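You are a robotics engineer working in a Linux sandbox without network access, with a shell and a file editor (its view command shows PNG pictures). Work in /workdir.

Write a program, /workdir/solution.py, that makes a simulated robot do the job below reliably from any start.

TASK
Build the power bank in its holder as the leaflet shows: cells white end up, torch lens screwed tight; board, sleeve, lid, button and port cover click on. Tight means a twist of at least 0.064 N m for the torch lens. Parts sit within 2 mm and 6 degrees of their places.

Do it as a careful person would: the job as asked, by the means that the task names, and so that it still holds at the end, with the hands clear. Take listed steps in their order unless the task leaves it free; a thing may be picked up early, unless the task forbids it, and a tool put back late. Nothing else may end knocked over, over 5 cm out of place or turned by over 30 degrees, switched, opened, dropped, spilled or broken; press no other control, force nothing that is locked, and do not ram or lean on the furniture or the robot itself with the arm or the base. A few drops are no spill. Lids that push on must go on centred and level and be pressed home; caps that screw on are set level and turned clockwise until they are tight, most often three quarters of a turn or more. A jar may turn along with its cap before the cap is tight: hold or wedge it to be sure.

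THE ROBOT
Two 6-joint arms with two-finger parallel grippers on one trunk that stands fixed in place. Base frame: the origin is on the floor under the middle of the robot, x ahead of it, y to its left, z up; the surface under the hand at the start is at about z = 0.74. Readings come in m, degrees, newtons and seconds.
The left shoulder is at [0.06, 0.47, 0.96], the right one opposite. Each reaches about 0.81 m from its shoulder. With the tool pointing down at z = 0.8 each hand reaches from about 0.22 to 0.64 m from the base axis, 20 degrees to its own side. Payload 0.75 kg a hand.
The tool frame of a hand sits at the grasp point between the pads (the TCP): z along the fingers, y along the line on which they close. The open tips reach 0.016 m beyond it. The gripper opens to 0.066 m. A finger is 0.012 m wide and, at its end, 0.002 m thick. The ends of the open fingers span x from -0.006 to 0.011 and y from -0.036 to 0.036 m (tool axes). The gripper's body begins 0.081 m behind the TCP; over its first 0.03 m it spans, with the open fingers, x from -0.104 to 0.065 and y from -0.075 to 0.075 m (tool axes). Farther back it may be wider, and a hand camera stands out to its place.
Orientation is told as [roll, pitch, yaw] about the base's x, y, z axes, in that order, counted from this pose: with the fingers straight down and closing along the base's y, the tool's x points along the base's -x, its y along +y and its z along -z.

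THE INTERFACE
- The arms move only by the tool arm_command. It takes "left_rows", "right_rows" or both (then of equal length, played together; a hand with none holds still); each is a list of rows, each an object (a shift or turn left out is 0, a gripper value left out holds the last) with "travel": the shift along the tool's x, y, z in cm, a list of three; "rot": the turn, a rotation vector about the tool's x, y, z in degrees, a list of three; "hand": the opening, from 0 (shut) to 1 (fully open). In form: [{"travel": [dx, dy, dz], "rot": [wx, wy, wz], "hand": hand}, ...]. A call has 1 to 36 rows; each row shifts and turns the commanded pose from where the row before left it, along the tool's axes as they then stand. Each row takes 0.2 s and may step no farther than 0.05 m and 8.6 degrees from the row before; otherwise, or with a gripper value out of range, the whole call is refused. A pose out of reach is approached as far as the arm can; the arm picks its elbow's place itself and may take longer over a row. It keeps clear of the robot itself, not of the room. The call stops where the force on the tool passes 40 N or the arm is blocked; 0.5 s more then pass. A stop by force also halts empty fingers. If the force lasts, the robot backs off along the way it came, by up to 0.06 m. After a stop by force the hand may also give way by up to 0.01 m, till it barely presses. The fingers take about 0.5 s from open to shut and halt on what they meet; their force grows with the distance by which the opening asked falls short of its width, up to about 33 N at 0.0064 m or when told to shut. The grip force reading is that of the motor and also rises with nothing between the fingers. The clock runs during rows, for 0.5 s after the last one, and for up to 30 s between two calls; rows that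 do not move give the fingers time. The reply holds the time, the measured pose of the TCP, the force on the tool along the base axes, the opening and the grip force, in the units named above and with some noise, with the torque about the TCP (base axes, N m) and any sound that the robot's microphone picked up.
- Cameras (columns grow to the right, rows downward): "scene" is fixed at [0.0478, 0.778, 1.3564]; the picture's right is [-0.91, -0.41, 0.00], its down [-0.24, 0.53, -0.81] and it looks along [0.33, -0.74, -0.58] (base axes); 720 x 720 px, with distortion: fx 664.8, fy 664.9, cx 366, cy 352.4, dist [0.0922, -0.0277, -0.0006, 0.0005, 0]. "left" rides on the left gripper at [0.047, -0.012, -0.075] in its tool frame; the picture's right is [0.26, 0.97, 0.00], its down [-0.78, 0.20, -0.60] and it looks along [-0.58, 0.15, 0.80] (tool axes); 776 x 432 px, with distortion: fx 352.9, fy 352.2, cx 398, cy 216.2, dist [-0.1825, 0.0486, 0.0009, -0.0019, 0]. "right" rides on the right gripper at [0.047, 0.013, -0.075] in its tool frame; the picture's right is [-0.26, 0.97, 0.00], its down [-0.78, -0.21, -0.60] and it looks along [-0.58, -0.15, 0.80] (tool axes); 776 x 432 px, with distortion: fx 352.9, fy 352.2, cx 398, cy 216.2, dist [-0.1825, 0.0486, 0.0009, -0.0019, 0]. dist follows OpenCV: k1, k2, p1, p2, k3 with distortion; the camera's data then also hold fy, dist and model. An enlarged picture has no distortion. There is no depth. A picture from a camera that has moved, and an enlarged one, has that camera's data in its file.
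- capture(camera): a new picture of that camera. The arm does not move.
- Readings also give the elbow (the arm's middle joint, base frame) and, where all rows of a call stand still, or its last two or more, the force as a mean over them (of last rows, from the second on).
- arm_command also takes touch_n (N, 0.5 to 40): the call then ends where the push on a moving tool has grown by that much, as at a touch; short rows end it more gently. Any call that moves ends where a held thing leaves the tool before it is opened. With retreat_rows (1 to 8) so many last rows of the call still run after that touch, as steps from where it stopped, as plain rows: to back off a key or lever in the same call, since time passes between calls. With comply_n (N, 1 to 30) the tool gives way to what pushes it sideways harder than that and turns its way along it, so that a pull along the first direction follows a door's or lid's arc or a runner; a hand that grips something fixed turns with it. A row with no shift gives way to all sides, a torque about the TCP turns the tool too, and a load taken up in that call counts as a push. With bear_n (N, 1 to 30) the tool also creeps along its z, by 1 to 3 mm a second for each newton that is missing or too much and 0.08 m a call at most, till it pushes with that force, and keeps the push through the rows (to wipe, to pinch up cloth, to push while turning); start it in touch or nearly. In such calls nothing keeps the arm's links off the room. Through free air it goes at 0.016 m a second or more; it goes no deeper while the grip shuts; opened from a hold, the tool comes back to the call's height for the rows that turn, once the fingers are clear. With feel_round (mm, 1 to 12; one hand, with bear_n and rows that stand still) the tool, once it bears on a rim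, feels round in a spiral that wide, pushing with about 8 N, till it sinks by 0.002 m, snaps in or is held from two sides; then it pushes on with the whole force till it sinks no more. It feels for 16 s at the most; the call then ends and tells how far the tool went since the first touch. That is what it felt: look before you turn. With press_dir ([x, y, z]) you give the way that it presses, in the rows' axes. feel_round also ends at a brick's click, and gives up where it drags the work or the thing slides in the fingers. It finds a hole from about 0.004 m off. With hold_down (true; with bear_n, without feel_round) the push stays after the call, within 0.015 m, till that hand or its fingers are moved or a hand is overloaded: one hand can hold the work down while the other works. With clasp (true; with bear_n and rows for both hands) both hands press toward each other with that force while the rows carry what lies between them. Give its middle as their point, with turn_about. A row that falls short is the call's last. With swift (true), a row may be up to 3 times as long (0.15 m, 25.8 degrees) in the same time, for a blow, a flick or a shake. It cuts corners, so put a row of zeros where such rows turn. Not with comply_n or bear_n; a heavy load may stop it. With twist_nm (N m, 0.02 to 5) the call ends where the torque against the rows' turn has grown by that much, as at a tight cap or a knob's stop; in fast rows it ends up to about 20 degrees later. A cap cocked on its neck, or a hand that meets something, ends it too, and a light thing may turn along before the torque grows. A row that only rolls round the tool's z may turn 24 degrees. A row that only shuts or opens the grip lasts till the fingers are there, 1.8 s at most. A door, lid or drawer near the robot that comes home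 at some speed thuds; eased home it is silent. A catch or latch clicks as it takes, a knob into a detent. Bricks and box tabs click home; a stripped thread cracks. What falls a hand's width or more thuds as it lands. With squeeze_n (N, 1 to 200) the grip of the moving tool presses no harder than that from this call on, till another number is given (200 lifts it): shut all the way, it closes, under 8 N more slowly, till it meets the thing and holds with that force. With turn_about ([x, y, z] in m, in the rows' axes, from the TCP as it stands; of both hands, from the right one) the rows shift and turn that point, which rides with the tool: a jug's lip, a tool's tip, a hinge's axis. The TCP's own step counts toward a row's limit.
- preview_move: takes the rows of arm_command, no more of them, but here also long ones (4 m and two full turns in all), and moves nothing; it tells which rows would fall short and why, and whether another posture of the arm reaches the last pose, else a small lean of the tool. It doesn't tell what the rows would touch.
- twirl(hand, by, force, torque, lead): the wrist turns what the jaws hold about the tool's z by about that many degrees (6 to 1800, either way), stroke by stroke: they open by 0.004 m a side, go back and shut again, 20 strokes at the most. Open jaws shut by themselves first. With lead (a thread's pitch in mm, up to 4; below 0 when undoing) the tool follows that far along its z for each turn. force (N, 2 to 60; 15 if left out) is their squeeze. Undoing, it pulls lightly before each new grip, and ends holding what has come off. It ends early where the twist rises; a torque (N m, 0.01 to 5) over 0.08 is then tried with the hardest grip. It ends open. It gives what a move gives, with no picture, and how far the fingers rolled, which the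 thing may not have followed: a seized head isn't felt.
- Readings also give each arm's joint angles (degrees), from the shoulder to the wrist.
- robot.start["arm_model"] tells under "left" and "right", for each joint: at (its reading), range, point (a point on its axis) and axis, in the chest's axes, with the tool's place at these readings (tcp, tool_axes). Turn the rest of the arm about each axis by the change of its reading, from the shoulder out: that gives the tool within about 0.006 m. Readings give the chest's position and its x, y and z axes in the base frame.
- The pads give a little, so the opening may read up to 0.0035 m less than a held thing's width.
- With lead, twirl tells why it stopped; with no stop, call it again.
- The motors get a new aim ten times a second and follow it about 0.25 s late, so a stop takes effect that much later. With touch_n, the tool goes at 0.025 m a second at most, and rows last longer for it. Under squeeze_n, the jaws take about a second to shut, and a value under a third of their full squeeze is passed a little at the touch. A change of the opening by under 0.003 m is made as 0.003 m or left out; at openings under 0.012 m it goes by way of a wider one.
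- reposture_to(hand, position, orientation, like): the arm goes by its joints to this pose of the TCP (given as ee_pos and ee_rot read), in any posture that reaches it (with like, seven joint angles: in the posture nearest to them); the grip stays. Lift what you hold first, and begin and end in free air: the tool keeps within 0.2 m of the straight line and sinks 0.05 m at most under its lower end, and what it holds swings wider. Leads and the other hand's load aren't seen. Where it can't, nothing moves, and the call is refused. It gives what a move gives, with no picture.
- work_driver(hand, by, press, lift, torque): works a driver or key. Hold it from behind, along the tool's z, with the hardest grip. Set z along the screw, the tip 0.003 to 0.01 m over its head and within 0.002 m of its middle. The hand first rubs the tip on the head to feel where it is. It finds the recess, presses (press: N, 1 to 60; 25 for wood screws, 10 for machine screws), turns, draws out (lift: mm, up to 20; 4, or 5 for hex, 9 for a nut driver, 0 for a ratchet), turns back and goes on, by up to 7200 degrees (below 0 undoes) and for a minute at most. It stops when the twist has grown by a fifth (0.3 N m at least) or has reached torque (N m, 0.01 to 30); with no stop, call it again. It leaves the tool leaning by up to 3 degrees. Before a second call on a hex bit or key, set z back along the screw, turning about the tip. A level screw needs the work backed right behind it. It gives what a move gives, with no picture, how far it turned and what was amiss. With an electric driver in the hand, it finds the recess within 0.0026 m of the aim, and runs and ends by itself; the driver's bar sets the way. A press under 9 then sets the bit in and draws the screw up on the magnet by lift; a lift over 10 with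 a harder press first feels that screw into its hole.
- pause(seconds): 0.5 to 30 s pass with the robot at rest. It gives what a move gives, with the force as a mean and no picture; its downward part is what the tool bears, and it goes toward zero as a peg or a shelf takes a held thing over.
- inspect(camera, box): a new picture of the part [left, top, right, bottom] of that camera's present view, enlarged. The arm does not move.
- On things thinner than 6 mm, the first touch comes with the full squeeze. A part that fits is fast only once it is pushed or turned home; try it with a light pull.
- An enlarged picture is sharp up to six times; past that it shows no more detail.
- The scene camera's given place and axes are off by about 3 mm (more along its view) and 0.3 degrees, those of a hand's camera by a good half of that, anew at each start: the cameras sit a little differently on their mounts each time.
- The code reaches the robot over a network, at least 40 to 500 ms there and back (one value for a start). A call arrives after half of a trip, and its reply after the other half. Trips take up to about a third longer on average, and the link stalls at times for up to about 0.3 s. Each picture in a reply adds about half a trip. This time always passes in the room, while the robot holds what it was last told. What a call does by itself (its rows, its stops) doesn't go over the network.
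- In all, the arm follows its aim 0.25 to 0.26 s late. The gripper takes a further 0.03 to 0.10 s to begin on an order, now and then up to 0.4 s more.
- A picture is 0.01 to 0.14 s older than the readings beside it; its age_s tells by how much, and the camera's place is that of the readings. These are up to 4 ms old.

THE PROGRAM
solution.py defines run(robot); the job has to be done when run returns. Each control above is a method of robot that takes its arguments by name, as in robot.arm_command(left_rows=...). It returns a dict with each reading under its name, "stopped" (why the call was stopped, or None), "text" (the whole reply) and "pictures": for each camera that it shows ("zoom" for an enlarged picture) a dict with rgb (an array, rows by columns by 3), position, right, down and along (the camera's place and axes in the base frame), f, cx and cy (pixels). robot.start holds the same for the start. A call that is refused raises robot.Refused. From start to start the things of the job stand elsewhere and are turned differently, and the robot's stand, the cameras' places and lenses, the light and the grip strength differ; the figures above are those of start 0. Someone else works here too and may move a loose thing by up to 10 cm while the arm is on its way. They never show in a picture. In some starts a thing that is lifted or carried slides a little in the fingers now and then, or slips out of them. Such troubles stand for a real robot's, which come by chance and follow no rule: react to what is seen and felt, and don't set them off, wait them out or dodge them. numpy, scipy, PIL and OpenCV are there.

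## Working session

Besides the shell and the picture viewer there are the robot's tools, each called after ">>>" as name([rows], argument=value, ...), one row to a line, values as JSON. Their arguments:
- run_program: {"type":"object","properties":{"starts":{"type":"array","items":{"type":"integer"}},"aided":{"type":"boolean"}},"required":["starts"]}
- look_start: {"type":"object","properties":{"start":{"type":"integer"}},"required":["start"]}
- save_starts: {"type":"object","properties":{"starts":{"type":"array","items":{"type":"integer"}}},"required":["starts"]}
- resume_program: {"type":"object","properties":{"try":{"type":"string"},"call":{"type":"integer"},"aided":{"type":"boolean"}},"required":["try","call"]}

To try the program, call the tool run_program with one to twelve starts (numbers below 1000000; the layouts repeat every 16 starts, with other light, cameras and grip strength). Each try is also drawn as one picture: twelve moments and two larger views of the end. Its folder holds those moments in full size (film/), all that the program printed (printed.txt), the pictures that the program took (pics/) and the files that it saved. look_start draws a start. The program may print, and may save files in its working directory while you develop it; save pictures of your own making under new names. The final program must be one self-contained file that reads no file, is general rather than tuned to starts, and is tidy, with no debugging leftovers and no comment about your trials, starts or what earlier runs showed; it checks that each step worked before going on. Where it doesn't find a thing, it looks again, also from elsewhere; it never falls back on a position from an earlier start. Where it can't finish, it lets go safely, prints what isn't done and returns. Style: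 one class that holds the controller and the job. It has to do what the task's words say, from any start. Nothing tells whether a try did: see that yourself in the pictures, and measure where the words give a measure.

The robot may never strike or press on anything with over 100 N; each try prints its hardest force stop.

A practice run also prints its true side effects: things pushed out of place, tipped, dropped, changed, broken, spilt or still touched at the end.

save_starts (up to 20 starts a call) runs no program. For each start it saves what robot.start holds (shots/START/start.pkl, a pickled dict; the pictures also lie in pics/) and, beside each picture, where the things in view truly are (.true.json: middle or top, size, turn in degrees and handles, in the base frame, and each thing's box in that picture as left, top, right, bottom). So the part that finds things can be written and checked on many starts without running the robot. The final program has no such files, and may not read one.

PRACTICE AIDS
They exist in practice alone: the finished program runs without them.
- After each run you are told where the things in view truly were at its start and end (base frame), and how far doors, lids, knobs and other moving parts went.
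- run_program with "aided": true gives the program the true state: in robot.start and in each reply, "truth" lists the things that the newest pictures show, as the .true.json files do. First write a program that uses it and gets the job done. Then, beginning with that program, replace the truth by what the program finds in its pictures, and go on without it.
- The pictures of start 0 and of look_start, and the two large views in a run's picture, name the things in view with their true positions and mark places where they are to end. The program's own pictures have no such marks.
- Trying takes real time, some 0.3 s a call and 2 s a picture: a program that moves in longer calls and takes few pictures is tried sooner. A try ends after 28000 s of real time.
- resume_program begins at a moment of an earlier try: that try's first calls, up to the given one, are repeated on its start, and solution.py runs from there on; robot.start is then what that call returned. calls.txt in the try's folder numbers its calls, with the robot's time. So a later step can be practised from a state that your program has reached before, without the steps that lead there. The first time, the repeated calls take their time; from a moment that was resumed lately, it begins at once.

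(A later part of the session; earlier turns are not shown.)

```bash
cd /workdir; wc -l src/*.py; sed -n 1,420p src/f_main.py
```

```text
   207 src/a_geom.py
   160 src/b_shapes.py
   280 src/c_vision.py
   156 src/d_parts.py
   151 src/e_find.py
   593 src/f_main.py
   631 src/g_job.py
  2178 total


# ---------------------------------------------------------------- the builder

SPARE = 0.005
STIFFNESS = np.array([200, 285, 285, 69, 165, 10])
SHOULDER = np.eye(6)[1]
MOST_TRIM = np.r_[[0.004] * 3, [0.7 * DEG] * 3]
LEVEL = np.array([1, 1, 0, 0, 0, 1])
SUNK = 0.0014

# An arm's errors are its joints' offsets and twists of its base, its hand and its camera's mount.
JOINTS, BASE, DRIFT, MOUNT = (slice(6 * k, 6 * k + 6) for k in range(4))
ARM_SPREADS = (np.eye(6) * (2 * DEG) ** 2, spread_of(3, 0.4), spread_of(0.35, 0.06), spread_of((2, 2, 3), 0.25))
PICTURE_SPREAD = spread_of(0.1, 0.1)
NUDGES = (spread_of(2, 2), spread_of((7, 7, 4), (4, 4, 7)))
SLIPS = ((3, 0.5, 5, 2), (8, 0.5, 14, 2))
DROPS = (spread_of(3, 3), spread_of((12, 12, 8), (6, 6, 14)))
LET_GO = spread_of((1.5, 1.5, 2), 1.5)
MOST_THINGS = 28
RELAY_COST = 7
ROLL, ROLL_COST = 7 * DEG, 9
LEAST_MERIT = 0.3
SURVEY = ((0.3, (0.25, 0.34, 0.43, 0.52, 0.61, 0.70)), (0.06, (0.66, 0.55, 0.45, 0.35, 0.25)))
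CLEAR_SIGHT = 22 * DEG
WHITE_END = 0.15
TWIST = 0.09
SCREW_SQUEEZE = 8

# How far a part may be off its place (mm level, mm up, degrees of tilt and of turn) to be home, on its seat, or near.
HOME, CELL_HOME, ON_SEAT, NEAR = (3, 2.6, 2.6, 3), (5, 6, 6, 180), (3, 7, 8, 7), (14, 14, 20, 20)


def reach_cost(spare):
    return np.where(spare < SPARE, np.inf, (np.maximum(0.04 - spare, 0) / 0.025) ** 2 + (np.maximum(0.012 - spare, 0) / 0.004) ** 2)


def upright_enough(heights):
    """Whether a tool points down and closes about level, by the upward parts of its x, y and z axes."""
    return (heights[..., 2] < -0.4) & (np.abs(heights[..., 1]) < 0.45)


def looseness(shoulder, q):
    """How far each joint droops under the arm's weight, and how far its friction holds it back."""
    T = forward(shoulder, q)[0]
    reach = np.linalg.norm((wrist_of(T) + 0.07 * T[:3, 2] - shoulder)[:2])
    return np.array([0, 2.2 * reach, 0.45, 0, 0, 0]) * DEG, np.array([0.07, 1.65 * reach, 0.25, 0.1, 0.12, 0.1]) * DEG


def slack_scale(slack):
    return np.r_[np.array(slack)[[0, 0, 1]] * MM, np.array(slack)[[2, 2, 3]] * DEG]


class Builder:
    """Keeps a map of the bench and of the arms' own errors, and builds the power bank by it."""

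    def __init__(self, robot):
        self.robot, self.reply = robot, robot.start
        self.things = []
        self.watched = []
        self.snapped = False
        self.failures = []
        self.rehearsed = set()
        self.fixtures = [TRUNK]
        self.bare = np.zeros(PLAN.shape[:2], bool)
        self.spread = np.zeros((48 + 6 * MOST_THINGS,) * 2)
        chest = pose(np.array(self.reply["chest axes"]).T, self.reply["chest position"])
        self.arms = []
        for k, name in enumerate(HANDS):
            read = read_pose(self.reply, name)
            self.arms.append(Record(
                name=name, shoulder=apply(chest, self.reply["arm_model"][name]["point"][1]), aim=read, looked_from=read,
                mount=inverse(read) @ camera_pose(self.reply["pictures"][name]), looks=0, error=np.zeros(24),
                slot=np.arange(24 * k, 24 * k + 24), trim=np.zeros(6), misses=0, wood=None, held=None, grip=None))
            for part, spread in zip((JOINTS, BASE, DRIFT, MOUNT), ARM_SPREADS):
                self.forget(self.arms[k].slot[part], spread)
        for arm in self.arms:
            self.anchor(arm)

    def call(self, control, **arguments):
        self.reply = getattr(self.robot, control)(**arguments)
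        self.snapped |= "snap" in self.reply["text"]
        return self.reply

    # ------------------------------------------------------------ the map

    def forget(self, slot, spread):
        self.spread[slot, :] = self.spread[:, slot] = 0
        self.spread[np.ix_(slot, slot)] = spread

    def loosen(self, thing, spread):
        self.spread[np.ix_(thing.slot, thing.slot)] += spread

    def tie(self, thing, base, spread):
        """Makes the map as sure of a thing as of the base that it stands on, but for the given spread."""
        L = lever(base.pose[:3, 3], thing.pose[:3, 3])
        self.spread[thing.slot, :] = L @ self.spread[base.slot, :]
        self.spread[:, thing.slot] = self.spread[:, base.slot] @ L.T
        self.loosen(thing, spread)

    def play(self, arm, slide, across, pivot, wobbles):
        """The spread of a held part that slides along the pads and across them (mm), pivots (degrees) and wobbles between them."""
        wobble = wobbles * WOBBLE.get(arm.held.kind, 0.5)
        L = lever(arm.grip.pad, arm.held.in_hand[:3, 3])
        return L @ spread_of((slide, across, slide), (wobble, pivot, wobble)) @ L.T

    def add_thing(self, kind, where, spread):
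        first = min(set(range(48, len(self.spread), 6)) - {thing.slot[0] for thing in self.things})
        thing = Record(kind=kind, shape=SHAPES[kind], pose=where, slot=np.arange(first, first + 6), in_hand=None,
                       built=False, seen=None, step=None)
        self.things.append(thing)
        self.forget(thing.slot, spread)
        return thing

    def remove(self, thing):
        self.things = [other for other in self.things if other is not thing]

    def all_of(self, kind):
        return [thing for thing in self.things if thing.kind == kind]

    def reading(self, arm):
        return read_pose(self.reply, arm.name)

    def base_error(self, arm):
        return nudged(pose(None, arm.shoulder), arm.error[BASE]) @ pose(None, -arm.shoulder)

    def tool(self, arm, read=None):
        """Where the tool truly is at a reading, by default the latest."""
        q = joints_for(arm.shoulder, self.reading(arm) if read is None else read) + arm.error[JOINTS]
        return nudged(self.base_error(arm) @ forward(arm.shoulder, q)[0], arm.error[DRIFT])

    def joints_at(self, arm, T):
        """The joint readings at which the tool truly is at T."""
        return joints_for(arm.shoulder, inverse(self.base_error(arm)) @ nudged(T, -arm.error[DRIFT])) - arm.error[JOINTS]

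    def spare(self, arm, T):
        """The reach that is left with the tool truly at T."""
        read = forward(arm.shoulder, self.joints_at(arm, T))[0]
        return min(spare_reach(arm.shoulder, wrist_of(read)), spare_reach(arm.shoulder, wrist_of(T)) + 0.005)

    def in_reach(self, arm, T):
        """T, drawn in toward the shoulder as far as need be."""
        T = drawn_in(arm.shoulder, T)
        return drawn_in(arm.shoulder, T, SPARE + spare_reach(arm.shoulder, wrist_of(T)) - self.spare(arm, T))

    def solids(self, leave_out=(), near=None, within=0.0):
        return [solid for thing in self.things if not any(thing is other for other in leave_out)
                and (near is None or np.linalg.norm((thing.pose[:3, 3] - near)[:2]) < within + KINDS[thing.kind].size[0] * MM / 2)
                for solid in placed_solids(thing)]

    def place_view(self, view):
        arm = view.arm
        view.tool = self.tool(arm, view.read)
        view.pose = view.tool @ nudged(arm.mount, arm.error[MOUNT])
        if arm.held:
            arm.held.pose = view.tool @ arm.held.in_hand

    def relative_motion(self, view, thing):
        """How a thing moves against a camera with each number of the map."""
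        arm, at, A = view.arm, thing.pose[:3, 3], np.zeros((6, len(self.spread)))
        A[:, arm.slot[MOUNT]] = -lever(view.pose[:3, 3], at) @ turned_axes(view.tool)
        if thing is arm.held:
            A[:, thing.slot] = turned_axes(view.tool)
        else:
            A[:, thing.slot] = np.eye(6)
            A[:, arm.slot[JOINTS]] = -jacobian(arm.shoulder, joints_for(arm.shoulder, view.read) + arm.error[JOINTS], at)
            A[:, arm.slot[BASE]] = -lever(arm.shoulder, at)
            A[:, arm.slot[DRIFT]] = -lever(view.tool[:3, 3], at)
        return A

    def learn(self, found):
        """Carries what a picture showed about one thing over to the whole map."""
        gain = self.spread @ found.motion.T @ np.linalg.inv(found.before)
        self.spread -= gain @ (found.before - found.spread) @ gain.T
        self.spread = (self.spread + self.spread.T) / 2
        change = gain @ found.twist
        for arm in self.arms:
            arm.error += change[arm.slot]
        for thing in self.things:
            if thing.in_hand is None:
                thing.pose = nudged(thing.pose, change[thing.slot])
            else:
                thing.in_hand = nudged(thing.in_hand, change[thing.slot])

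    def examine(self, view, thing, search=None, doubt=np.zeros((6, 6))):
        """Fits a thing to a picture near where the map has it, searching as widely as the map is unsure."""
        A = self.relative_motion(view, thing)
        spread = A @ self.spread @ A.T + A[:, thing.slot] @ doubt @ A[:, thing.slot].T + PICTURE_SPREAD
        middle = (view.pose[:3, 3] + thing.pose[:3, 3]) / 2
        others = self.solids([thing], middle, np.linalg.norm((middle - thing.pose[:3, 3])[:2]) + 0.06)
        found = max((fit(view, Record(shape=thing.shape, pose=guess), others, thing.pose, spread)
                     for guess in rough_fits(view, thing, others, spread if search is None else search)),
                    key=lambda f: f.share * f.count ** 0.2 * np.exp(-0.01 * f.surprise))
        found.motion, found.before, found.doubt = A, spread, doubt
        width = np.sqrt(np.trace(spread[:3, :3])) if search is None else 0
        if width > WIDE_SEARCH:
            found.good = found.share > (0.9 if width > 2.5 * WIDE_SEARCH else 0.8) and found.count > max(20, 0.5 * found.whole)
        else:
            least = 0.35 if thing.built and found.surprise < 18 and not doubt.any() else 0.55
            found.good = found.share > least and found.count * found.share >= 10
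        found.good &= found.surprise < 60 and all(np.linalg.norm(middle_of(other.kind, other.pose) - middle_of(thing.kind, found.pose)) > 0.011
                                                  for other in self.all_of(thing.kind) if other is not thing)
        return found

    def doubts(self, arm, thing):
        """The spreads by which a thing may have moved since it was last seen."""
        if thing is arm.held:
            return [self.play(arm, *slip) for slip in SLIPS]
        return () if thing.kind == "holder" else NUDGES[:1] if thing.built else NUDGES

    def match(self, view, thing, watched=False):
        """Looks for a thing near where the map has it, farther off if it is watched, and learns from it if it is there."""
        if not in_picture(view, project(view, apply(thing.pose, hull_points(thing.kind)))).any():
            return None
        found = self.examine(view, thing)
        for doubt in self.doubts(view.arm, thing):
            if (found.good and found.surprise < 18 and found.share > 0.85 * watched) or not (found.good or watched):
                break
            again = self.examine(view, thing, doubt=doubt)
            if thing.built:
                again.good &= again.share > 0.8 and again.count > 40
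            elif thing is not view.arm.held:
                again.good &= again.share > min(0.75, found.share + 0.25)
            if again.good and (not found.good or found.surprise >= 18 or again.share > found.share + 0.08):
                found = again
        if found.good:
            self.loosen(thing, found.doubt)
            self.learn(found)
            self.place_view(view)
        return found

    def turn_to(self, view):
        """Makes a picture the one that the map learns from; the hand's drift differs from place to place."""
        arm = view.arm
        way = difference(view.read, arm.looked_from)
        kept, drift = np.exp(-0.05 - np.linalg.norm(way[:3]) / 0.15 - np.linalg.norm(way[3:])), arm.slot[DRIFT]
        arm.looked_from = view.read
        arm.error[DRIFT] *= kept
        self.spread[drift, :] *= kept
        self.spread[:, drift] *= kept
        self.spread[np.ix_(drift, drift)] += (1 - kept ** 2) * ARM_SPREADS[2]
        self.place_view(view)

    def picture(self, arm):
        reply = self.robot.capture(camera=arm.name)
        picture = reply["pictures"][arm.name]
        self.snapped |= "snap" in reply.get("text", "")
        arm.looks += 1
        arm.mount = nudged(arm.mount, difference(inverse(self.reading(arm)) @ camera_pose(picture), arm.mount) / arm.looks)
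        view = make_view(picture, finger_screens(self.reply[arm.name + "_width"], nudged(arm.mount, arm.error[MOUNT])))
        view.arm, view.read, view.wood = arm, camera_pose(picture) @ inverse(arm.mount), arm.wood
        self.turn_to(view)
        return view

    def look(self, arm):
        """Takes a picture and brings the map into line with it."""
        view = self.picture(arm)
        if arm.held:
            self.loosen(arm.held, self.play(arm, 1.3, 0.1, 2, 0.33))
        for thing in sorted(self.things, key=lambda t: -KINDS[t.kind].size[0] / np.linalg.norm(t.pose[:3, 3] - view.pose[:3, 3])):
            thing.seen = self.match(view, thing, any(thing is other for other in self.watched))
        if arm.wood is not None:
            self.chart(view)
        return view

    # ------------------------------------------------------------ finding

    def sightings(self, view, kind):
        """The things of a kind that a picture shows standing on the table and the map hasn't."""
        self.place_view(view)
        sightings = []
        for patch in patches(view, SIGNS[kind], {"cell": 12, "rack": 8}.get(kind, 3)):
            for flip in (0, np.pi) if KINDS[kind].turns == 1 else (0,):
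                guess = flat_pose(*patch.place, SIGNS[kind].foot, patch.yaw + flip)
                if self.taken(kind, guess):
                    continue
                thing = self.add_thing(kind, guess, SIGNS[kind].spread)
                found = self.examine(view, thing, spread_of((4, 4, 0.1), (0.1, 0.1, 1 if KINDS[kind].turns == ROUND else 4)))
                self.remove(thing)
                merit = found.share ** 2 * found.count / (found.count + 0.3 * found.whole) * (0.5 + 0.6 * patch.score)
                if found.share > 0.7 and found.surprise < 20 and found.count > max(25, 0.45 * found.whole) and merit > LEAST_MERIT:
                    sightings.append(Record(view=view, place=inverse(view.pose) @ found.pose, merit=merit))
        return sightings

    def taken(self, kind, where):
        middle = middle_of(kind, where)
        return clearance(middle[None], self.fixtures) < 0 or any(
            (np.abs(apply(inverse(thing.pose), middle)[:2]) < np.array(KINDS[thing.kind].size[:2]) * MM / 2 + 0.003).all()
            for thing in self.things if thing.in_hand is None and (thing.kind, kind) != ("rack", "cell") and not fallen(thing))

    def discover(self, views, kind, near=None):
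        """Adds to the map what these pictures show best of a kind, till it has as many as there are; tells whether it found any."""
        missing = self.missing(kind)
        for sighting in sorted([each for view in views for each in self.sightings(view, kind)], key=lambda s: -s.merit):
            self.turn_to(sighting.view)
            seen = sighting.view.pose @ sighting.place
            where = flat_pose(*seen[:2, 3], SIGNS[kind].foot, yaw_of(seen))
            if self.missing(kind) and not self.taken(kind, where) and (near is None or np.linalg.norm((where - near)[:2, 3]) < 0.16):
                self.adopt(kind, where, SIGNS[kind].spread, sighting.view, views, spread_of(1, 0.5))
        return self.missing(kind) < missing

    def adopt(self, kind, where, spread, view, views, search=None):
        """Enters a thing in the map if a picture shows it near a pose and the other pictures don't speak against it."""
        self.turn_to(view)
        before = self.spread.copy(), [arm.error.copy() for arm in self.arms], [(thing.pose, thing.in_hand) for thing in self.things]
        thing = self.add_thing(kind, where, spread)
        found = self.examine(view, thing, search)
        votes = [found.good]
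        if found.good:
            self.learn(found)
            for other in sorted(views, key=lambda v: (v.arm is not view.arm, np.linalg.norm(difference(v.read, view.read))))[1:]:
                self.turn_to(other)
                found = self.match(other, thing)
                if found and found.count > 0.6 * found.whole:
                    votes.append(found.share > 0.6)
        if np.mean(votes) < 0.55:
            self.remove(thing)
            self.spread = before[0]
            for arm, error in zip(self.arms, before[1]):
                arm.error = error
            for other, poses in zip(self.things, before[2]):
                other.pose, other.in_hand = poses
            return False
        if kind == "holder":
            self.fixtures += fixtures_round(thing.pose)
        return True

    def missing(self, kind):
        return (10 if kind == "cell" else 1) - len(self.all_of(kind))

    def vantage(self, arm, eye, target, above_axis=CLEAR_SIGHT):
        """The tool's pose at which the camera sees a target from a place, clear of the fingers."""
        sight = unit(np.subtract(target, eye))
        right = unit(np.cross((1, 0, 0), sight))
        camera = pose(np.c_[right, np.cross(sight, right), sight] @ rot_x(-above_axis), eye)
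        return camera @ inverse(arm.mount)

    def view_from(self, arm, goal):
        if min(goal[2, 3], self.tool(arm)[2, 3]) > TABLE + 0.2:
            self.slide(arm, goal, 0.03, opening=FULL_OPENING)
        else:
            self.travel(arm, goal, FULL_OPENING)
        return self.look(arm)

    def survey(self, kinds, offset=0.0):
        """Looks over the whole bench with both hands' cameras."""
        views = []
        for arm in self.arms:
            self.make_room(arm)
            side = np.sign(arm.shoulder[1])
            goals = [self.vantage(arm, (0.22 + 0.3 * (x - 0.24), side * (y + offset), 1.09), (x + offset, side * (y + offset), TABLE))
                     for y, xs in SURVEY for x in xs]
            own = [self.view_from(arm, self.in_reach(arm, goal)) for goal in goals]
            arm.wood = wood_colour(own) if arm.wood is None else arm.wood
            for view in own:
                view.wood = arm.wood
            views += own
        for kind in kinds:
            self.discover(views, kind)
        for view in views:
            self.place_view(view)
            self.chart(view)
        return views

    def chart(self, view):
        """Notes where a picture shows the bare table."""
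        self.bare |= from_above(view, "wood", 0) > 0.6

    def look_round(self, place):
        """Pictures of a place from as far apart as the nearer arm can take them."""
        arm = min(self.arms, key=lambda a: np.linalg.norm(a.shoulder - place))
        self.make_room(arm)
        solids = self.solids() + self.fixtures
        stands = []
        for zenith in np.array([45, 30, 15]) * DEG:
            for azimuth in np.arange(12) * 30 * DEG:
                side = rot_z(azimuth) @ rot_y(zenith) @ UP
                T = self.vantage(arm, place + side * 0.25 / np.cos(zenith) ** 0.5, place, 15 * DEG)
                if self.stance_cost(arm, T, FULL_OPENING, solids, 0) < np.inf and self.gaps(T, FULL_OPENING, solids).min() > 5:
                    stands.append((side, T))
        chosen = stands[:1]
        while len(chosen) < min(5, len(stands)):
            chosen.append(min(stands, key=lambda stand: max(stand[0] @ side for side, _ in chosen)))
        return [self.view_from(arm, T) for _, T in sorted(chosen, key=lambda stand: stand[0][1])]

    def stray_green(self, views, points):
        """How far the pictures agree (-1 to 1) that something green, which the map hasn't, is at each point."""
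        solids = self.solids()
        green = [solid for thing in self.things if thing.kind in ("cell", "board") for solid in placed_solids(thing, 1.5 * MM)]
        votes, voters = np.zeros(len(points)), np.ones(len(points))
        for view in views:
            self.place_view(view)
            eye, pixels = view.pose[:3, 3], project(view, points)
            rows = np.flatnonzero(in_picture(view, pixels))
            rows = rows[~out_of_sight(view, points[rows], solids) & ~blocked(2 * points[rows] - eye, eye, green)]
            votes[rows] += 2 * sample(colour_match(view, "green"), pixels[rows]) - 1
            voters[rows] += 1
        return votes / voters

    def discover_fallen(self, views, near):
        """Adds to the map a cell that lies or leans near a place; tells whether there is one."""
        origin = np.r_[near[:2], TABLE]
        score, middle, axis = best_rod(self.stray_green(views, ROOM.reshape(-1, 3) + origin).reshape(ROOM.shape[:3]))
        ends = [pose(pointing(way), origin + middle) @ pose(None, (0, 0, -0.0325)) for way in (axis, -axis)]
        if score < 0.15 or not any(self.adopt("cell", end, spread_of(4, (6, 6, 8)), view, views) for view in views for end in ends):
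            return False
        cell = self.things[-1]
        ends, others = (cell.pose, cell.pose @ UPENDED), self.solids([cell])
        for view in views:
            self.place_view(view)
        signs = [[white - WHITE_END for view in views if (white := whiteness(view, end, others)) is not None] for end in ends]
        cell.pose = ends[np.argmax([max(each, default=0.05 * end[2, 2]) for each, end in zip(signs, ends)])]
        self.forget(cell.slot, spread_of(2.5, 3))
        return True

    def search_round(self, kind, guesses):
        """Looks for a thing that the map hasn't at some poses and round the first of them; tells whether it was found."""
        near = guesses[0]
        views = self.look_round(middle_of(kind, near))
```

```bash
cd /workdir; sed -n 420,600p src/f_main.py
```

```text
        def at_guesses(spread):
            return any(self.adopt(kind, guess, spread, view, views) for guess in guesses for view in views)

        return (at_guesses(DROPS[0]) or self.discover(views, kind, near)
                or (kind == "cell" and self.discover_fallen(views, near[:3, 3])) or at_guesses(DROPS[1]))

    def search(self, kind, guesses=()):
        """Finds a thing that the map hasn't: where it is guessed to be first, then all over the bench."""
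        missing = self.missing(kind)
        if guesses and self.search_round(kind, guesses):
            return
        for offset in (0.04, -0.04):
            views = self.survey([kind], offset)
            if kind == "cell" and self.missing(kind) == missing:
                places = PLAN[::2, ::2]
                green = [self.stray_green(views, raised(places.reshape(-1, 2), TABLE + z)) for z in (0.009, 0.026)]
                best = uniform_filter(np.max(green, axis=0).reshape(places.shape[:2]), 5).argmax()
                self.search_round(kind, [flat_pose(*places.reshape(-1, 2)[best], TABLE)])
            if self.missing(kind) < missing:
                return
        raise LookupError(f"the {kind} is nowhere to be seen")

    # ------------------------------------------------------------ moving

    def send(self, arm, aims, opening=None, **options):
        """Commands the arm through poses as it reads them; tells whether it was stopped."""
        steps = [arm.aim]
        for T in aims:
            steps += between(steps[-1], drawn_in(arm.shoulder, T), 0.045, 8 * DEG)
        stopped = False
        for first in range(1, len(steps), 36):
            rows = []
            for T in steps[first:first + 36]:
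                # The robot takes a row to two decimals, so the aim has to add up the rounded rows.
                step = inverse(arm.aim) @ T
                travel, rot = np.round(100 * step[:3, 3], 2), np.round(rotation_vector(step[:3, :3]) / DEG, 2)
                arm.aim = arm.aim @ pose(rotation(rot * DEG), travel / 100)
                rows.append({"travel": travel.tolist(), "rot": rot.tolist()})
            if opening is not None:
                rows[0]["hand"] = float(np.clip(opening / FULL_OPENING, 0, 1))
            stopped = bool(self.call("arm_command", **{arm.name + "_rows": rows}, **options)["stopped"])
            if stopped or "out of reach" in self.reply["text"]:
                arm.aim = self.reading(arm)
                self.anchor(arm)
            if stopped:
                break
        if arm.held:
            arm.held.pose = self.tool(arm) @ arm.held.in_hand
            if opening is None and self.reply[arm.name + "_width"] < arm.grip.width - 0.005:
                raise RuntimeError(f"the {self.detach(arm).kind} left the fingers")
        return stopped

    def joints(self, arm):
        return joints_for(arm.shoulder, self.reading(arm))

    def aim_for(self, arm, q, drive=0.0):
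        """The command that brings the joints to q, each driven against its friction one way or the other (-1 to 1)."""
        droop, friction = looseness(arm.shoulder, q)
        return nudged(forward(arm.shoulder, q + drive * friction - droop)[0], arm.trim)

    def anchor(self, arm):
        """Sets the arm's command, which stops and limits leave unknown, to where the arm stands."""
        aim = drawn_in(arm.shoulder, self.aim_for(arm, self.joints(arm)))
        with suppress(self.robot.Refused):
            self.call("reposture_to", hand=arm.name, position=aim[:3, 3].tolist(), orientation=read_angles(aim),
                      like=self.reply[arm.name + "_joint angles"])
            arm.aim = aim

    def strain(self, arm, point):
        """How far the joints' commands have to lead for a point of the tool to press down with a newton."""
        return jacobian(arm.shoulder, self.joints(arm), apply(self.reading(arm), point))[:3].T @ -UP / STIFFNESS

    def follow(self, arm, path, opening=None, lead=0.0, **options):
        """Moves the tool along true poses, leading each joint by what its friction holds it back."""
        q, drive, aims = self.joints(arm), np.zeros(6), []
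        for T in path:
            step = self.joints_at(arm, T) - q
            q = q + step
            drive = np.clip(drive + 8 * step / looseness(arm.shoulder, q)[1], -1, 1)
            aims.append(self.aim_for(arm, q + lead, drive))
        return self.send(arm, aims + aims[-1:], opening, **options)

    def slide(self, arm, goal, step=0.012, **options):
        return self.follow(arm, between(self.tool(arm), goal, step, 5 * DEG), **options)

    def miss(self, arm, goal, point):
        """The twist from the tool to its goal, told about a point in the tool's axes."""
        return difference(goal @ pose(None, point), self.tool(arm) @ pose(None, point))

    def tap(self, arm, goal, point, depth=0.0, lift=0.005):
        """Comes down on a pose, or so much past it, by the shoulder alone, which repeats far better than a move of all joints."""
        q = self.joints_at(arm, goal)
        rate = jacobian(arm.shoulder, q, apply(goal, point))[2, 1]
        high, low = (q + SHOULDER * height / rate for height in (lift, -depth))
        self.send(arm, [self.aim_for(arm, high, -SHOULDER)] * 2
                  + [self.aim_for(arm, low + share * (high - low), SHOULDER) for share in (1, 0.5, 0, 0)])

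    def correct(self, arm, miss, point):
        """Makes later commands at this place allow for a part of a miss; the rest is chance."""
        tool = self.tool(arm)
        arm.misses += 1
        arm.trim = np.clip(arm.trim + max(1 / (arm.misses + 0.8), 0.3) * lever(apply(tool, point), tool[:3, 3]) @ miss, -MOST_TRIM, MOST_TRIM)

    def steer(self, arm, goal, slack, point=TIP_MIDDLE, tries=6):
        """Brings the tool to its goal in free air, within the slack (mm level, mm up, degrees of tilt and of turn)."""
        for _ in range(tries):
            self.tap(arm, goal, point)
            miss = self.miss(arm, goal, point)
            self.correct(arm, miss, point)
            if np.abs(miss / slack_scale(slack)).max() < 1:
                return True
        return False

    def outline_points(self, arm, opening):
        points = [finger_points(opening), BODY_POINTS]
        if arm.held:
            points.append(apply(arm.held.in_hand, hull_points(arm.held.kind)))
        return np.vstack(points)

    def way(self, arm, start, goal, pull=0.0):
        """Poses on the straight line to a goal, turning as the joints do; pull bows the line toward the robot."""
        a, b = (joints_for(arm.shoulder, T) for T in (start, goal))
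        count = int(max(np.abs(b - a).sum() / (9 * DEG), np.linalg.norm(difference(start, goal)[:3]) / 0.03)) + 1
        return [self.in_reach(arm, pose(forward(arm.shoulder, a + share * (b - a))[0][:3, :3],
                                        (1 - share) * start[:3, 3] + share * goal[:3, 3] - (pull * np.sin(np.pi * share), 0, 0)))
                for share in np.linspace(0, 1, count + 1)]

    def route(self, arm, goal):
        """A way to the goal that goes up, across above everything, and down."""
        start = self.tool(arm)
        points = self.outline_points(arm, FULL_OPENING)
        solids = self.solids([arm.held]) + self.fixtures
        best = (-np.inf, None)
        for rise in np.arange(0, 0.16, 0.02):
            for pull in (0, 0.05):
                ends = []
                for T in (start, goal):
                    height = max(start[2, 3], goal[2, 3], TABLE + 0.085 - (apply(T, points)[:, 2].min() - T[2, 3])) + rise
                    ends.append(self.in_reach(arm, shifted(T, (0, 0, height - T[2, 3]))))
                across = self.way(arm, *ends, pull)
                swept = np.vstack([apply(T, points) for T in across])
                margin = min(clearance(swept, solids), swept[:, 2].min() - TABLE - 0.05)
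                if margin > best[0] + 0.002:
                    best = (margin, across)
                if best[0] > 0.02:
                    break
            if best[0] > 0.02:
                break
        across = best[1]
        return between(start, across[0], 0.025, 8 * DEG) + across + across[-1:] + between(across[-1], goal, 0.02, 8 * DEG)

    def travel(self, arm, goal, opening=None):
        arm.trim, arm.misses = np.zeros(6), 0
        self.anchor(arm)
        return self.follow(arm, self.route(arm, goal), opening)

    def park(self, arm):
        side = np.sign(arm.shoulder[1])
        rest = pose(rot_z(-side * 30 * DEG) @ DOWN, arm.shoulder + (0.26, -side * 0.06, 0.03))
        if np.linalg.norm(difference(rest, self.tool(arm))[:3]) > 0.03:
            self.travel(arm, rest)

    def make_room(self, arm):
        for other in self.arms:
            if other is not arm:
                self.park(other)

    def set_fingers(self, arm, opening, **options):
        return self.send(arm, [arm.aim] * 3, opening, **options)

    def rise(self, arm, height, step=0.012):
        self.slide(arm, self.in_reach(arm, shifted(self.tool(arm), height * UP)), step)
```

```bash
cd /workdir; sed -n 1,330p src/g_job.py
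```

```text
    # ------------------------------------------------------------ planning

    def gaps(self, T, opening, solids):
        """How far the fingers and the gripper's body stay from the solids and the table, as shares of what they need."""
        fingers, body = apply(T, finger_points(opening)), apply(T, BODY_POINTS)
        return np.array([min(clearance(fingers, solids), fingers[:, 2].min() - TABLE + 0.005) / 0.0015,
                         min(clearance(body, solids), body[:, 2].min() - TABLE) / 0.006])

    def stance_cost(self, arm, T, opening, solids, rise):
        """What it costs to stand at T and rise from there; infinite where the arm can't or would touch something."""
        q = joints_for(arm.shoulder, T)
        if wrist_of(T)[0] < 0.2 or abs(q[3]) > 75 * DEG or not 12 * DEG < q[4] < 118 * DEG or abs(q[5]) > 167 * DEG:
            return np.inf
        spare = min(self.spare(arm, T), self.spare(arm, shifted(T, rise * UP)))
        if spare < SPARE or (gaps := self.gaps(T, opening, solids)).min() < 1:
            return np.inf
        return reach_cost(spare) + np.sum(3 / gaps ** 2) + 0.1 * q[5] ** 2 + (T[2, 1] / 0.2) ** 2

    def obstacles(self, near, *leave_out):
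        return self.solids(leave_out, near[:3, 3], 0.22) + self.fixtures

    def stances(self, arm, part, task=None, ignore=()):
        """For each grip, the cost and pose of the best stance where a task lets go of the part, or else where it stands."""
        where, rise = part.pose, 0.02
        if task:
            where, rise = shifted(self.canted(task), max(task.leave, 0) * UP), task.top + 0.008 - max(task.leave, 0)
        solids = self.obstacles(where, part, *ignore)
        found = [(np.inf, None)] * len(grips_of(part.kind))
        for roll in (0.0,) if task or KINDS[part.kind].turns == ROUND else (0.0, ROLL, -ROLL):
            extra = ROLL_COST * abs(roll) / ROLL
            for k, (grip, holds) in enumerate(zip(grips_of(part.kind), holds_of(part.kind, roll))):
                if found[k][0] > extra and (grip.precise or not (task and task.base)):
                    tools = where @ holds
                    for T in tools[(spare_reach(arm.shoulder, wrist_of(tools)) > 0) & upright_enough(tools[:, 2])]:
                        found[k] = min(found[k], (extra + self.stance_cost(arm, T, grip.opening, solids, rise), T), key=lambda s: s[0])
        return found

    def best_carry(self, arm, part, task, starts, ends):
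        """The cheapest grip with which one arm takes the part from the one set of stances to the other."""
        grips = grips_of(part.kind)
        tried = [carry.grip for carry in self.failures if carry.arm is arm]
        costs = [grip.cost + start[0] + end[0] + sum(2 * (other is grip) + (abs(other.lean - grip.lean) < 10 * DEG) for other in tried)
                 for grip, start, end in zip(grips, starts, ends)]
        best = int(np.argmin(costs))
        return Record(cost=costs[best], arm=arm, part=part, task=task, grip=grips[best], pick=starts[best][1], place=ends[best][1])

    def free_spots(self, part):
        """The poses in which a part could be put on the bare table, in the middle of the bench."""
        length, width, height = KINDS[part.kind].size
        if KINDS[part.kind].turns != ROUND:
            return self.free_places(part, length, width, np.arange(0, 360 / KINDS[part.kind].turns, 15))
        spots = self.free_places(part, length + 10, width + 10, [0])
        if part.kind == "cell" and fallen(part):
            spots += [spot @ LYING for spot in self.free_places(part, height + 10, width + 25, np.arange(0, 360, 30))]
        return spots

    def free_places(self, part, length, width, yaws):
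        front = self.all_of("holder")[0].pose[0, 3] - 0.21
        rim = raised(oblong(length + 16, width + 16, -0.8, step=8)[0], 0) * MM
        area = np.vstack([rim * share for share in (1, 0.65, 0.3)])
        spots = np.array([flat_pose(x, y, TABLE, yaw * DEG)
                          for x in front + np.arange(0.03, 0.3, 0.02) for y in np.arange(-0.34, 0.41, 0.02) for yaw in yaws])
        cells = np.round((np.einsum("sij,pj->spi", spots[:, :2, :3], area) + spots[:, None, :2, 3] - PLAN[0, 0]) / PLAN_STEP).astype(int)
        return [spot for spot in spots[self.bare[cells[..., 0], cells[..., 1]].all(1)]
                if clearance(apply(spot, area) + 0.005 * UP, self.solids([part], spot[:3, 3], 0.09) + self.fixtures) > 0.002]

    def relay(self, part, starts, ends=None, limit=np.inf, ignore=(), keep_clear=None):
        """The first half of the cheapest way by a stop on the table, with the cost of the whole; None if it passes the limit."""
        best, spots, grips, holds = None, np.array(self.free_spots(part)), grips_of(part.kind), holds_of(part.kind)
        if not len(spots):
            return None
        ends = ends or [[(0.0, None)] * len(grips)] * 2
        wrists = np.einsum("sij,gtj->sgti", spots[:, :3, :3], wrist_of(holds)) + spots[:, None, None, :3, 3]
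        usable = upright_enough(np.einsum("sj,gtjk->sgtk", spots[:, 2, :3], holds[..., :3, :3])) & (wrists[..., 0] > 0.2)
        reach = [reach_cost(np.where(usable, spare_reach(arm.shoulder, wrists), 0).max(-1) - 0.005) + [grip.cost for grip in grips]
                 for arm in self.arms]
        first, second = (np.array([(r + [cost for cost, _ in each]).min(1) for r, each in zip(reach, stances)]) for stances in (starts, ends))
        hopes = first.min(0) + second.min(0) + RELAY_COST
        if keep_clear is not None:
            hopes[np.linalg.norm(spots[:, None, :2, 3] - keep_clear[:, :2], axis=-1).min(1) < KINDS[part.kind].size[0] * MM / 2 + 0.03] = np.inf
        for tried in range(40):
            index = hopes.argmin()
            if hopes[index] + 1 >= limit or (best and tried >= 10):
                break
            giver, taker = first[:, index].argmin(), second[:, index].argmin()
            task = changed(RECIPES["table"], base=None, offset=spots[index])
            there = {k: self.stances(self.arms[k], part, task, ignore) for k in {giver, taker}}
            carry = self.best_carry(self.arms[giver], part, task, starts[giver], there[giver])
            carry.then = self.best_carry(self.arms[taker], part, task, there[taker], ends[taker])
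            carry.cost += RELAY_COST + carry.then.cost
            if carry.cost < limit:
                best, limit = carry, carry.cost
            alike = (spots[:, :3, :3] * spots[index, :3, :3]).sum((1, 2)) > 2.8
            hopes[alike & (np.linalg.norm(spots[:, :2, 3] - spots[index, :2, 3], axis=1) < 0.03)] = np.inf
        return best

    def cheapest(self, part, task, ignore=()):
        """The best first carry toward a part's place, direct or by a stop on the table."""
        starts = [self.stances(arm, part, None, ignore) for arm in self.arms]
        ends = [self.stances(arm, part, task, ignore) for arm in self.arms]
        direct = min((self.best_carry(arm, part, task, *pair) for arm, *pair in zip(self.arms, starts, ends)), key=lambda c: c.cost)
        direct.then = direct
        if direct.cost < RELAY_COST + 1:
            return direct
        carry = self.relay(part, starts, ends, direct.cost, ignore) or direct
        if carry.cost == np.inf and part.kind == "cell" and fallen(part):
            anywhere = [[(0.0 if grip.precise else np.inf, None) for grip in grips_of(part.kind)]] * 2
            return self.relay(part, starts, anywhere, np.inf, ignore) or direct
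        return carry

    def plan(self, part, task):
        """The next carry that helps a part to its place: of the part itself, or of one that stands in its way; None if there is none."""
        carries = [self.cheapest(part, changed(task, cant=cant * DEG)) for cant in task.cants]
        carry = carries[np.argmin([each.cost + 0.6 * cant for each, cant in zip(carries, task.cants)])]
        if carry.cost < np.inf:
            return carry
        loose = [thing for thing in self.things if thing.kind not in ("holder", "rack") and not thing.built and thing is not part]
        wish = self.cheapest(part, task, loose)
        if wish.cost < np.inf:
            needs = [(T, each.grip.opening) for T, each in ((wish.pick, wish), (wish.then.place, wish.then)) if T is not None]
            keep_clear = np.vstack([apply(T, np.vstack([finger_points(opening), BODY_POINTS])) for T, opening in needs])
            gaps = [min(self.gaps(T, opening, placed_solids(thing)).min() for T, opening in needs) for thing in loose]
            for thing in [loose[k] for k in np.argsort(gaps) if gaps[k] < 1]:
                if carry := self.relay(thing, [self.stances(arm, thing) for arm in self.arms], keep_clear=keep_clear):
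                    return carry
        return None

    def early_fetch(self):
        """A carry that brings out a part which the finished stack would hem in; None if there is no such part."""
        holder, fixtures = self.all_of("holder")[0], self.fixtures
        stack = placed_solids(Record(shape=[block(114, 51, 0, 96)], pose=holder.pose))
        for part in self.things:
            if part.kind in LATE_PARTS and np.linalg.norm((part.pose - holder.pose)[:2, 3]) < 0.14:
                now = [self.stances(arm, part) for arm in self.arms]
                self.fixtures = fixtures + stack
                later = [self.stances(arm, part) for arm in self.arms]
                first, second = (min(cost + grip.cost for each in stances for (cost, _), grip in zip(each, grips_of(part.kind)))
                                 for stances in (now, later))
                carry = self.relay(part, now) if second > first + RELAY_COST else None
                self.fixtures = fixtures
                if carry:
                    return carry
        return None

    # ------------------------------------------------------------ picking

    def attach(self, arm, part, grip):
        """Enters a part in the map as held: the fingers have set it square and midway between them."""
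        tool = self.tool(arm)
        meant = inverse(tool) @ likest(part.kind, part.pose, grip.pose, tool)
        square, pad = rotation(np.cross(meant[:3, 1], (0, 1, 0))), apply(meant, grip.pad)
        part.in_hand = pose(square, pad * (1, 0, 1) - square @ pad) @ inverse(tool) @ part.pose
        arm.held, arm.grip = part, grip
        self.forget(part.slot, self.play(arm, 1.5, 0.4, 3, 1))

    def detach(self, arm):
        part = arm.held
        part.in_hand = arm.held = None
        self.forget(part.slot, DROPS[0])
        return part

    def approach(self, arm, goal, opening=None):
        """Goes to a pose by way of a look from above it; goal gives that pose as the map has it."""
        self.make_room(arm)
        room = TABLE + 0.085 - apply(goal(), self.outline_points(arm, FULL_OPENING))[:, 2].min()
        self.travel(arm, self.in_reach(arm, shifted(goal(), max(room, 0) * UP)), opening)
        self.look(arm)
        if room > 0.01:
            self.slide(arm, goal())
            self.look(arm)

    def confirm(self, arm, thing):
        """Makes sure that the last picture showed a thing, looking again from a little higher if it didn't."""
        if not (thing.seen and thing.seen.good):
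            self.rise(arm, 0.02)
            self.look(arm)
        if not (thing.seen and thing.seen.good):
            raise RuntimeError(f"the {thing.kind} isn't where it should be")

    def rehearse(self, carry):
        """Looks at a part's place with the empty hand, as the part will hide it."""
        solids = self.obstacles(carry.place)
        for back in np.arange(0.01, 0.1, 0.005):
            T = shifted(carry.place, back * (UP - carry.place[:3, 2]) / 2)
            if self.gaps(T, FULL_OPENING, solids)[0] > 7:
                break
        hold = inverse(self.goal(carry.task)) @ T
        self.approach(carry.arm, lambda: self.goal(carry.task) @ hold, FULL_OPENING)

    def grasp(self, arm, part, grip, goal, **options):
        """Shuts the fingers on a part at a pose of the tool."""
        slack = (1.7, grip.leeway, 1.3, 1.8)
        if not self.steer(arm, goal, slack, tries=12) and np.abs(self.miss(arm, goal, TIP_MIDDLE) / slack_scale(slack)).max() > 3:
            raise RuntimeError(f"the fingers don't get round the {part.kind}")
        self.set_fingers(arm, 0, **options)
        if abs(self.reply[arm.name + "_width"] + 0.0012 - grip.width) > 0.003:
            self.set_fingers(arm, grip.opening, squeeze_n=200)
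            raise RuntimeError(f"the fingers missed the {part.kind}")
        self.attach(arm, part, grip)

    def pick(self, carry):
        arm, part = carry.arm, carry.part
        hold = inverse(part.pose) @ carry.pick

        def above(height):
            T = likest(part.kind, part.pose, hold, carry.pick)
            too_low = TABLE - 0.3 * MM - apply(T, finger_points(carry.grip.opening))[:, 2].min()
            return shifted(T, (height + max(too_low, 0)) * UP)

        self.approach(arm, lambda: above(0.035), carry.grip.opening)
        self.confirm(arm, part)
        self.slide(arm, above(0.006))
        self.look(arm)
        self.grasp(arm, part, carry.grip, above(0))
        if not self.on_seat(part, carry.task):
            self.rise(arm, 0.035)
        self.look(arm)
        self.confirm(arm, part)

    # ------------------------------------------------------------ placing

    def goal(self, task):
        """The pose at which a task's part is to end: level over its base, or as given on the table."""
        if not task.base:
            return task.offset
        entry = task.base.pose @ shifted(task.offset, task.entry * UP)
        return flat_pose(*(entry[:3, 3] - task.entry * UP), yaw_of(entry))

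    def canted(self, task):
        """A task's goal, tilted about the edge that is next to the robot."""
        return nudged(self.goal(task), np.array([0, 0, 0.022 * np.sin(task.cant), 0, -task.cant, 0]))

    def within(self, part, task, slack):
        """Whether a part stands at its goal within the slack."""
        miss = difference(part.pose, likest(part.kind, self.goal(task), np.eye(4), part.pose))
        return np.abs(miss / slack_scale(slack)).max() < 1

    def on_seat(self, part, task):
        """Whether a part that snaps on stands where it only has to be worked home."""
        return task.force and self.within(part, task, ON_SEAT)

    def above(self, carry, height):
        """The tool's pose that holds the part so high over its goal."""
        return likest(carry.part.kind, shifted(self.canted(carry.task), height * UP), inverse(carry.part.in_hand), carry.place)

    def height(self, carry):
        """How far the part stands above its goal."""
        return carry.part.pose[2, 3] - self.canted(carry.task)[2, 3]

    def hover(self, carry, height):
        """Takes a look with the held part at a height above its goal."""
        self.slide(carry.arm, self.above(carry, height), 0.006)
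        self.look(carry.arm)

    def land(self, carry, height, attempt=0, depth=0.004):
        """Sets the held part down on what it meets at a height above its goal, farther round with each attempt; gives its miss."""
        arm, point = carry.arm, carry.part.in_hand[:3, 3]
        goal = shifted(self.above(carry, height), rot_z(2.4 * attempt)[:, 0] * 0.3 * MM * np.sqrt(max(attempt - 2, 0)))
        self.tap(arm, goal, point, depth)
        return self.miss(arm, goal, point) * LEVEL

    def lower(self, carry, to):
        """Lowers the held part straight down, harder where it sticks, to a height above its goal; tells whether it got there."""
        arm, point, stalls = carry.arm, carry.part.in_hand[:3, 3], 0
        line = shifted(self.tool(arm), -self.height(carry) * UP)
        while (height := self.height(carry)) > to + 0.002 and stalls < 3:
            goal = shifted(line, max(height - 0.006, to - 0.002) * UP)
            self.slide(arm, goal, 0.003, lead=2.5 * stalls * self.strain(arm, point))
            if self.height(carry) > height - 0.002:
                stalls += 1
            elif stalls:
                stalls -= 1
            else:
                self.correct(arm, self.miss(arm, goal, point), point)
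        return stalls < 3

    def enter(self, carry, rim, depth):
        """Works the held part past a rim and on down to a depth, both as heights above its goal."""
        landings, sunk = [rim], False
        for attempt in range(36):
            if sunk or attempt % 3 == 0:
                self.hover(carry, rim + 0.006)
            level = np.clip(np.median(landings), rim - 0.003, rim)
            miss = self.land(carry, level, attempt)
            landings.append(self.height(carry))
            sunk, trim = landings[-1] < level - SUNK, carry.arm.trim
            if sunk and self.lower(carry, depth):
                return
            carry.arm.trim = trim
            self.correct(carry.arm, miss, carry.part.in_hand[:3, 3])
        raise RuntimeError(f"the {carry.part.kind} doesn't go in")

    def centre(self, carry, height):
        """Sets the held part down again and again till it stands right over its goal."""
        for attempt in range(30):
            if attempt % 6 == 0:
                self.hover(carry, height + 0.006)
            miss = self.land(carry, height)
            if np.abs(miss / slack_scale(carry.task.slack)).max() < 1 + attempt / 20:
                return
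            self.correct(carry.arm, miss, carry.part.in_hand[:3, 3])
        raise RuntimeError(f"the {carry.part.kind} can't be centred")

    def engage(self, carry, beside, inside):
        """Sets the held part down again and again till it is in a close fit, and pushes it home if it snaps."""
        arm, task, pushed = carry.arm, carry.task, True
        mark, highest = carry.part.in_hand[:3, 3], -np.inf
        for attempt in range(36):
            if pushed or attempt % 4 == 0:
                self.hover(carry, beside + 0.006)
            point, gate = carry.part.in_hand[:3, 3], (beside + inside) / 2 + min(attempt, 14) * 0.1 * MM
            miss = self.land(carry, beside, max(attempt - 4, 0), 0.006)
            off = np.abs(miss / slack_scale(task.slack)).max()
            highest = max(highest, apply(self.reading(arm), mark)[2])
            pushed = centred = off < 1.2 + 0.05 * attempt
            if centred and self.height(carry) > gate:
                self.push(arm, 9, point)
            sunk = apply(self.reading(arm), mark)[2] < highest - 0.55 * (beside - inside) and self.height(carry) < beside - MM
            if (centred and self.height(carry) < gate) or (sunk and off < 3.5):
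                pushed, highest = True, -np.inf
                self.push(arm, task.force, point, 0.0025)
                if not task.force or self.height(carry) < inside + (0.5 + 0.1 * attempt) * MM:
                    return
            if self.snapped:
                return
            self.correct(arm, miss, point)
        raise RuntimeError(f"the {carry.part.kind} doesn't go on")

    def push(self, arm, force, point, travel=0.02):
        """Presses straight down on a point, harder step by step, till something snaps in or the point slides away."""
```

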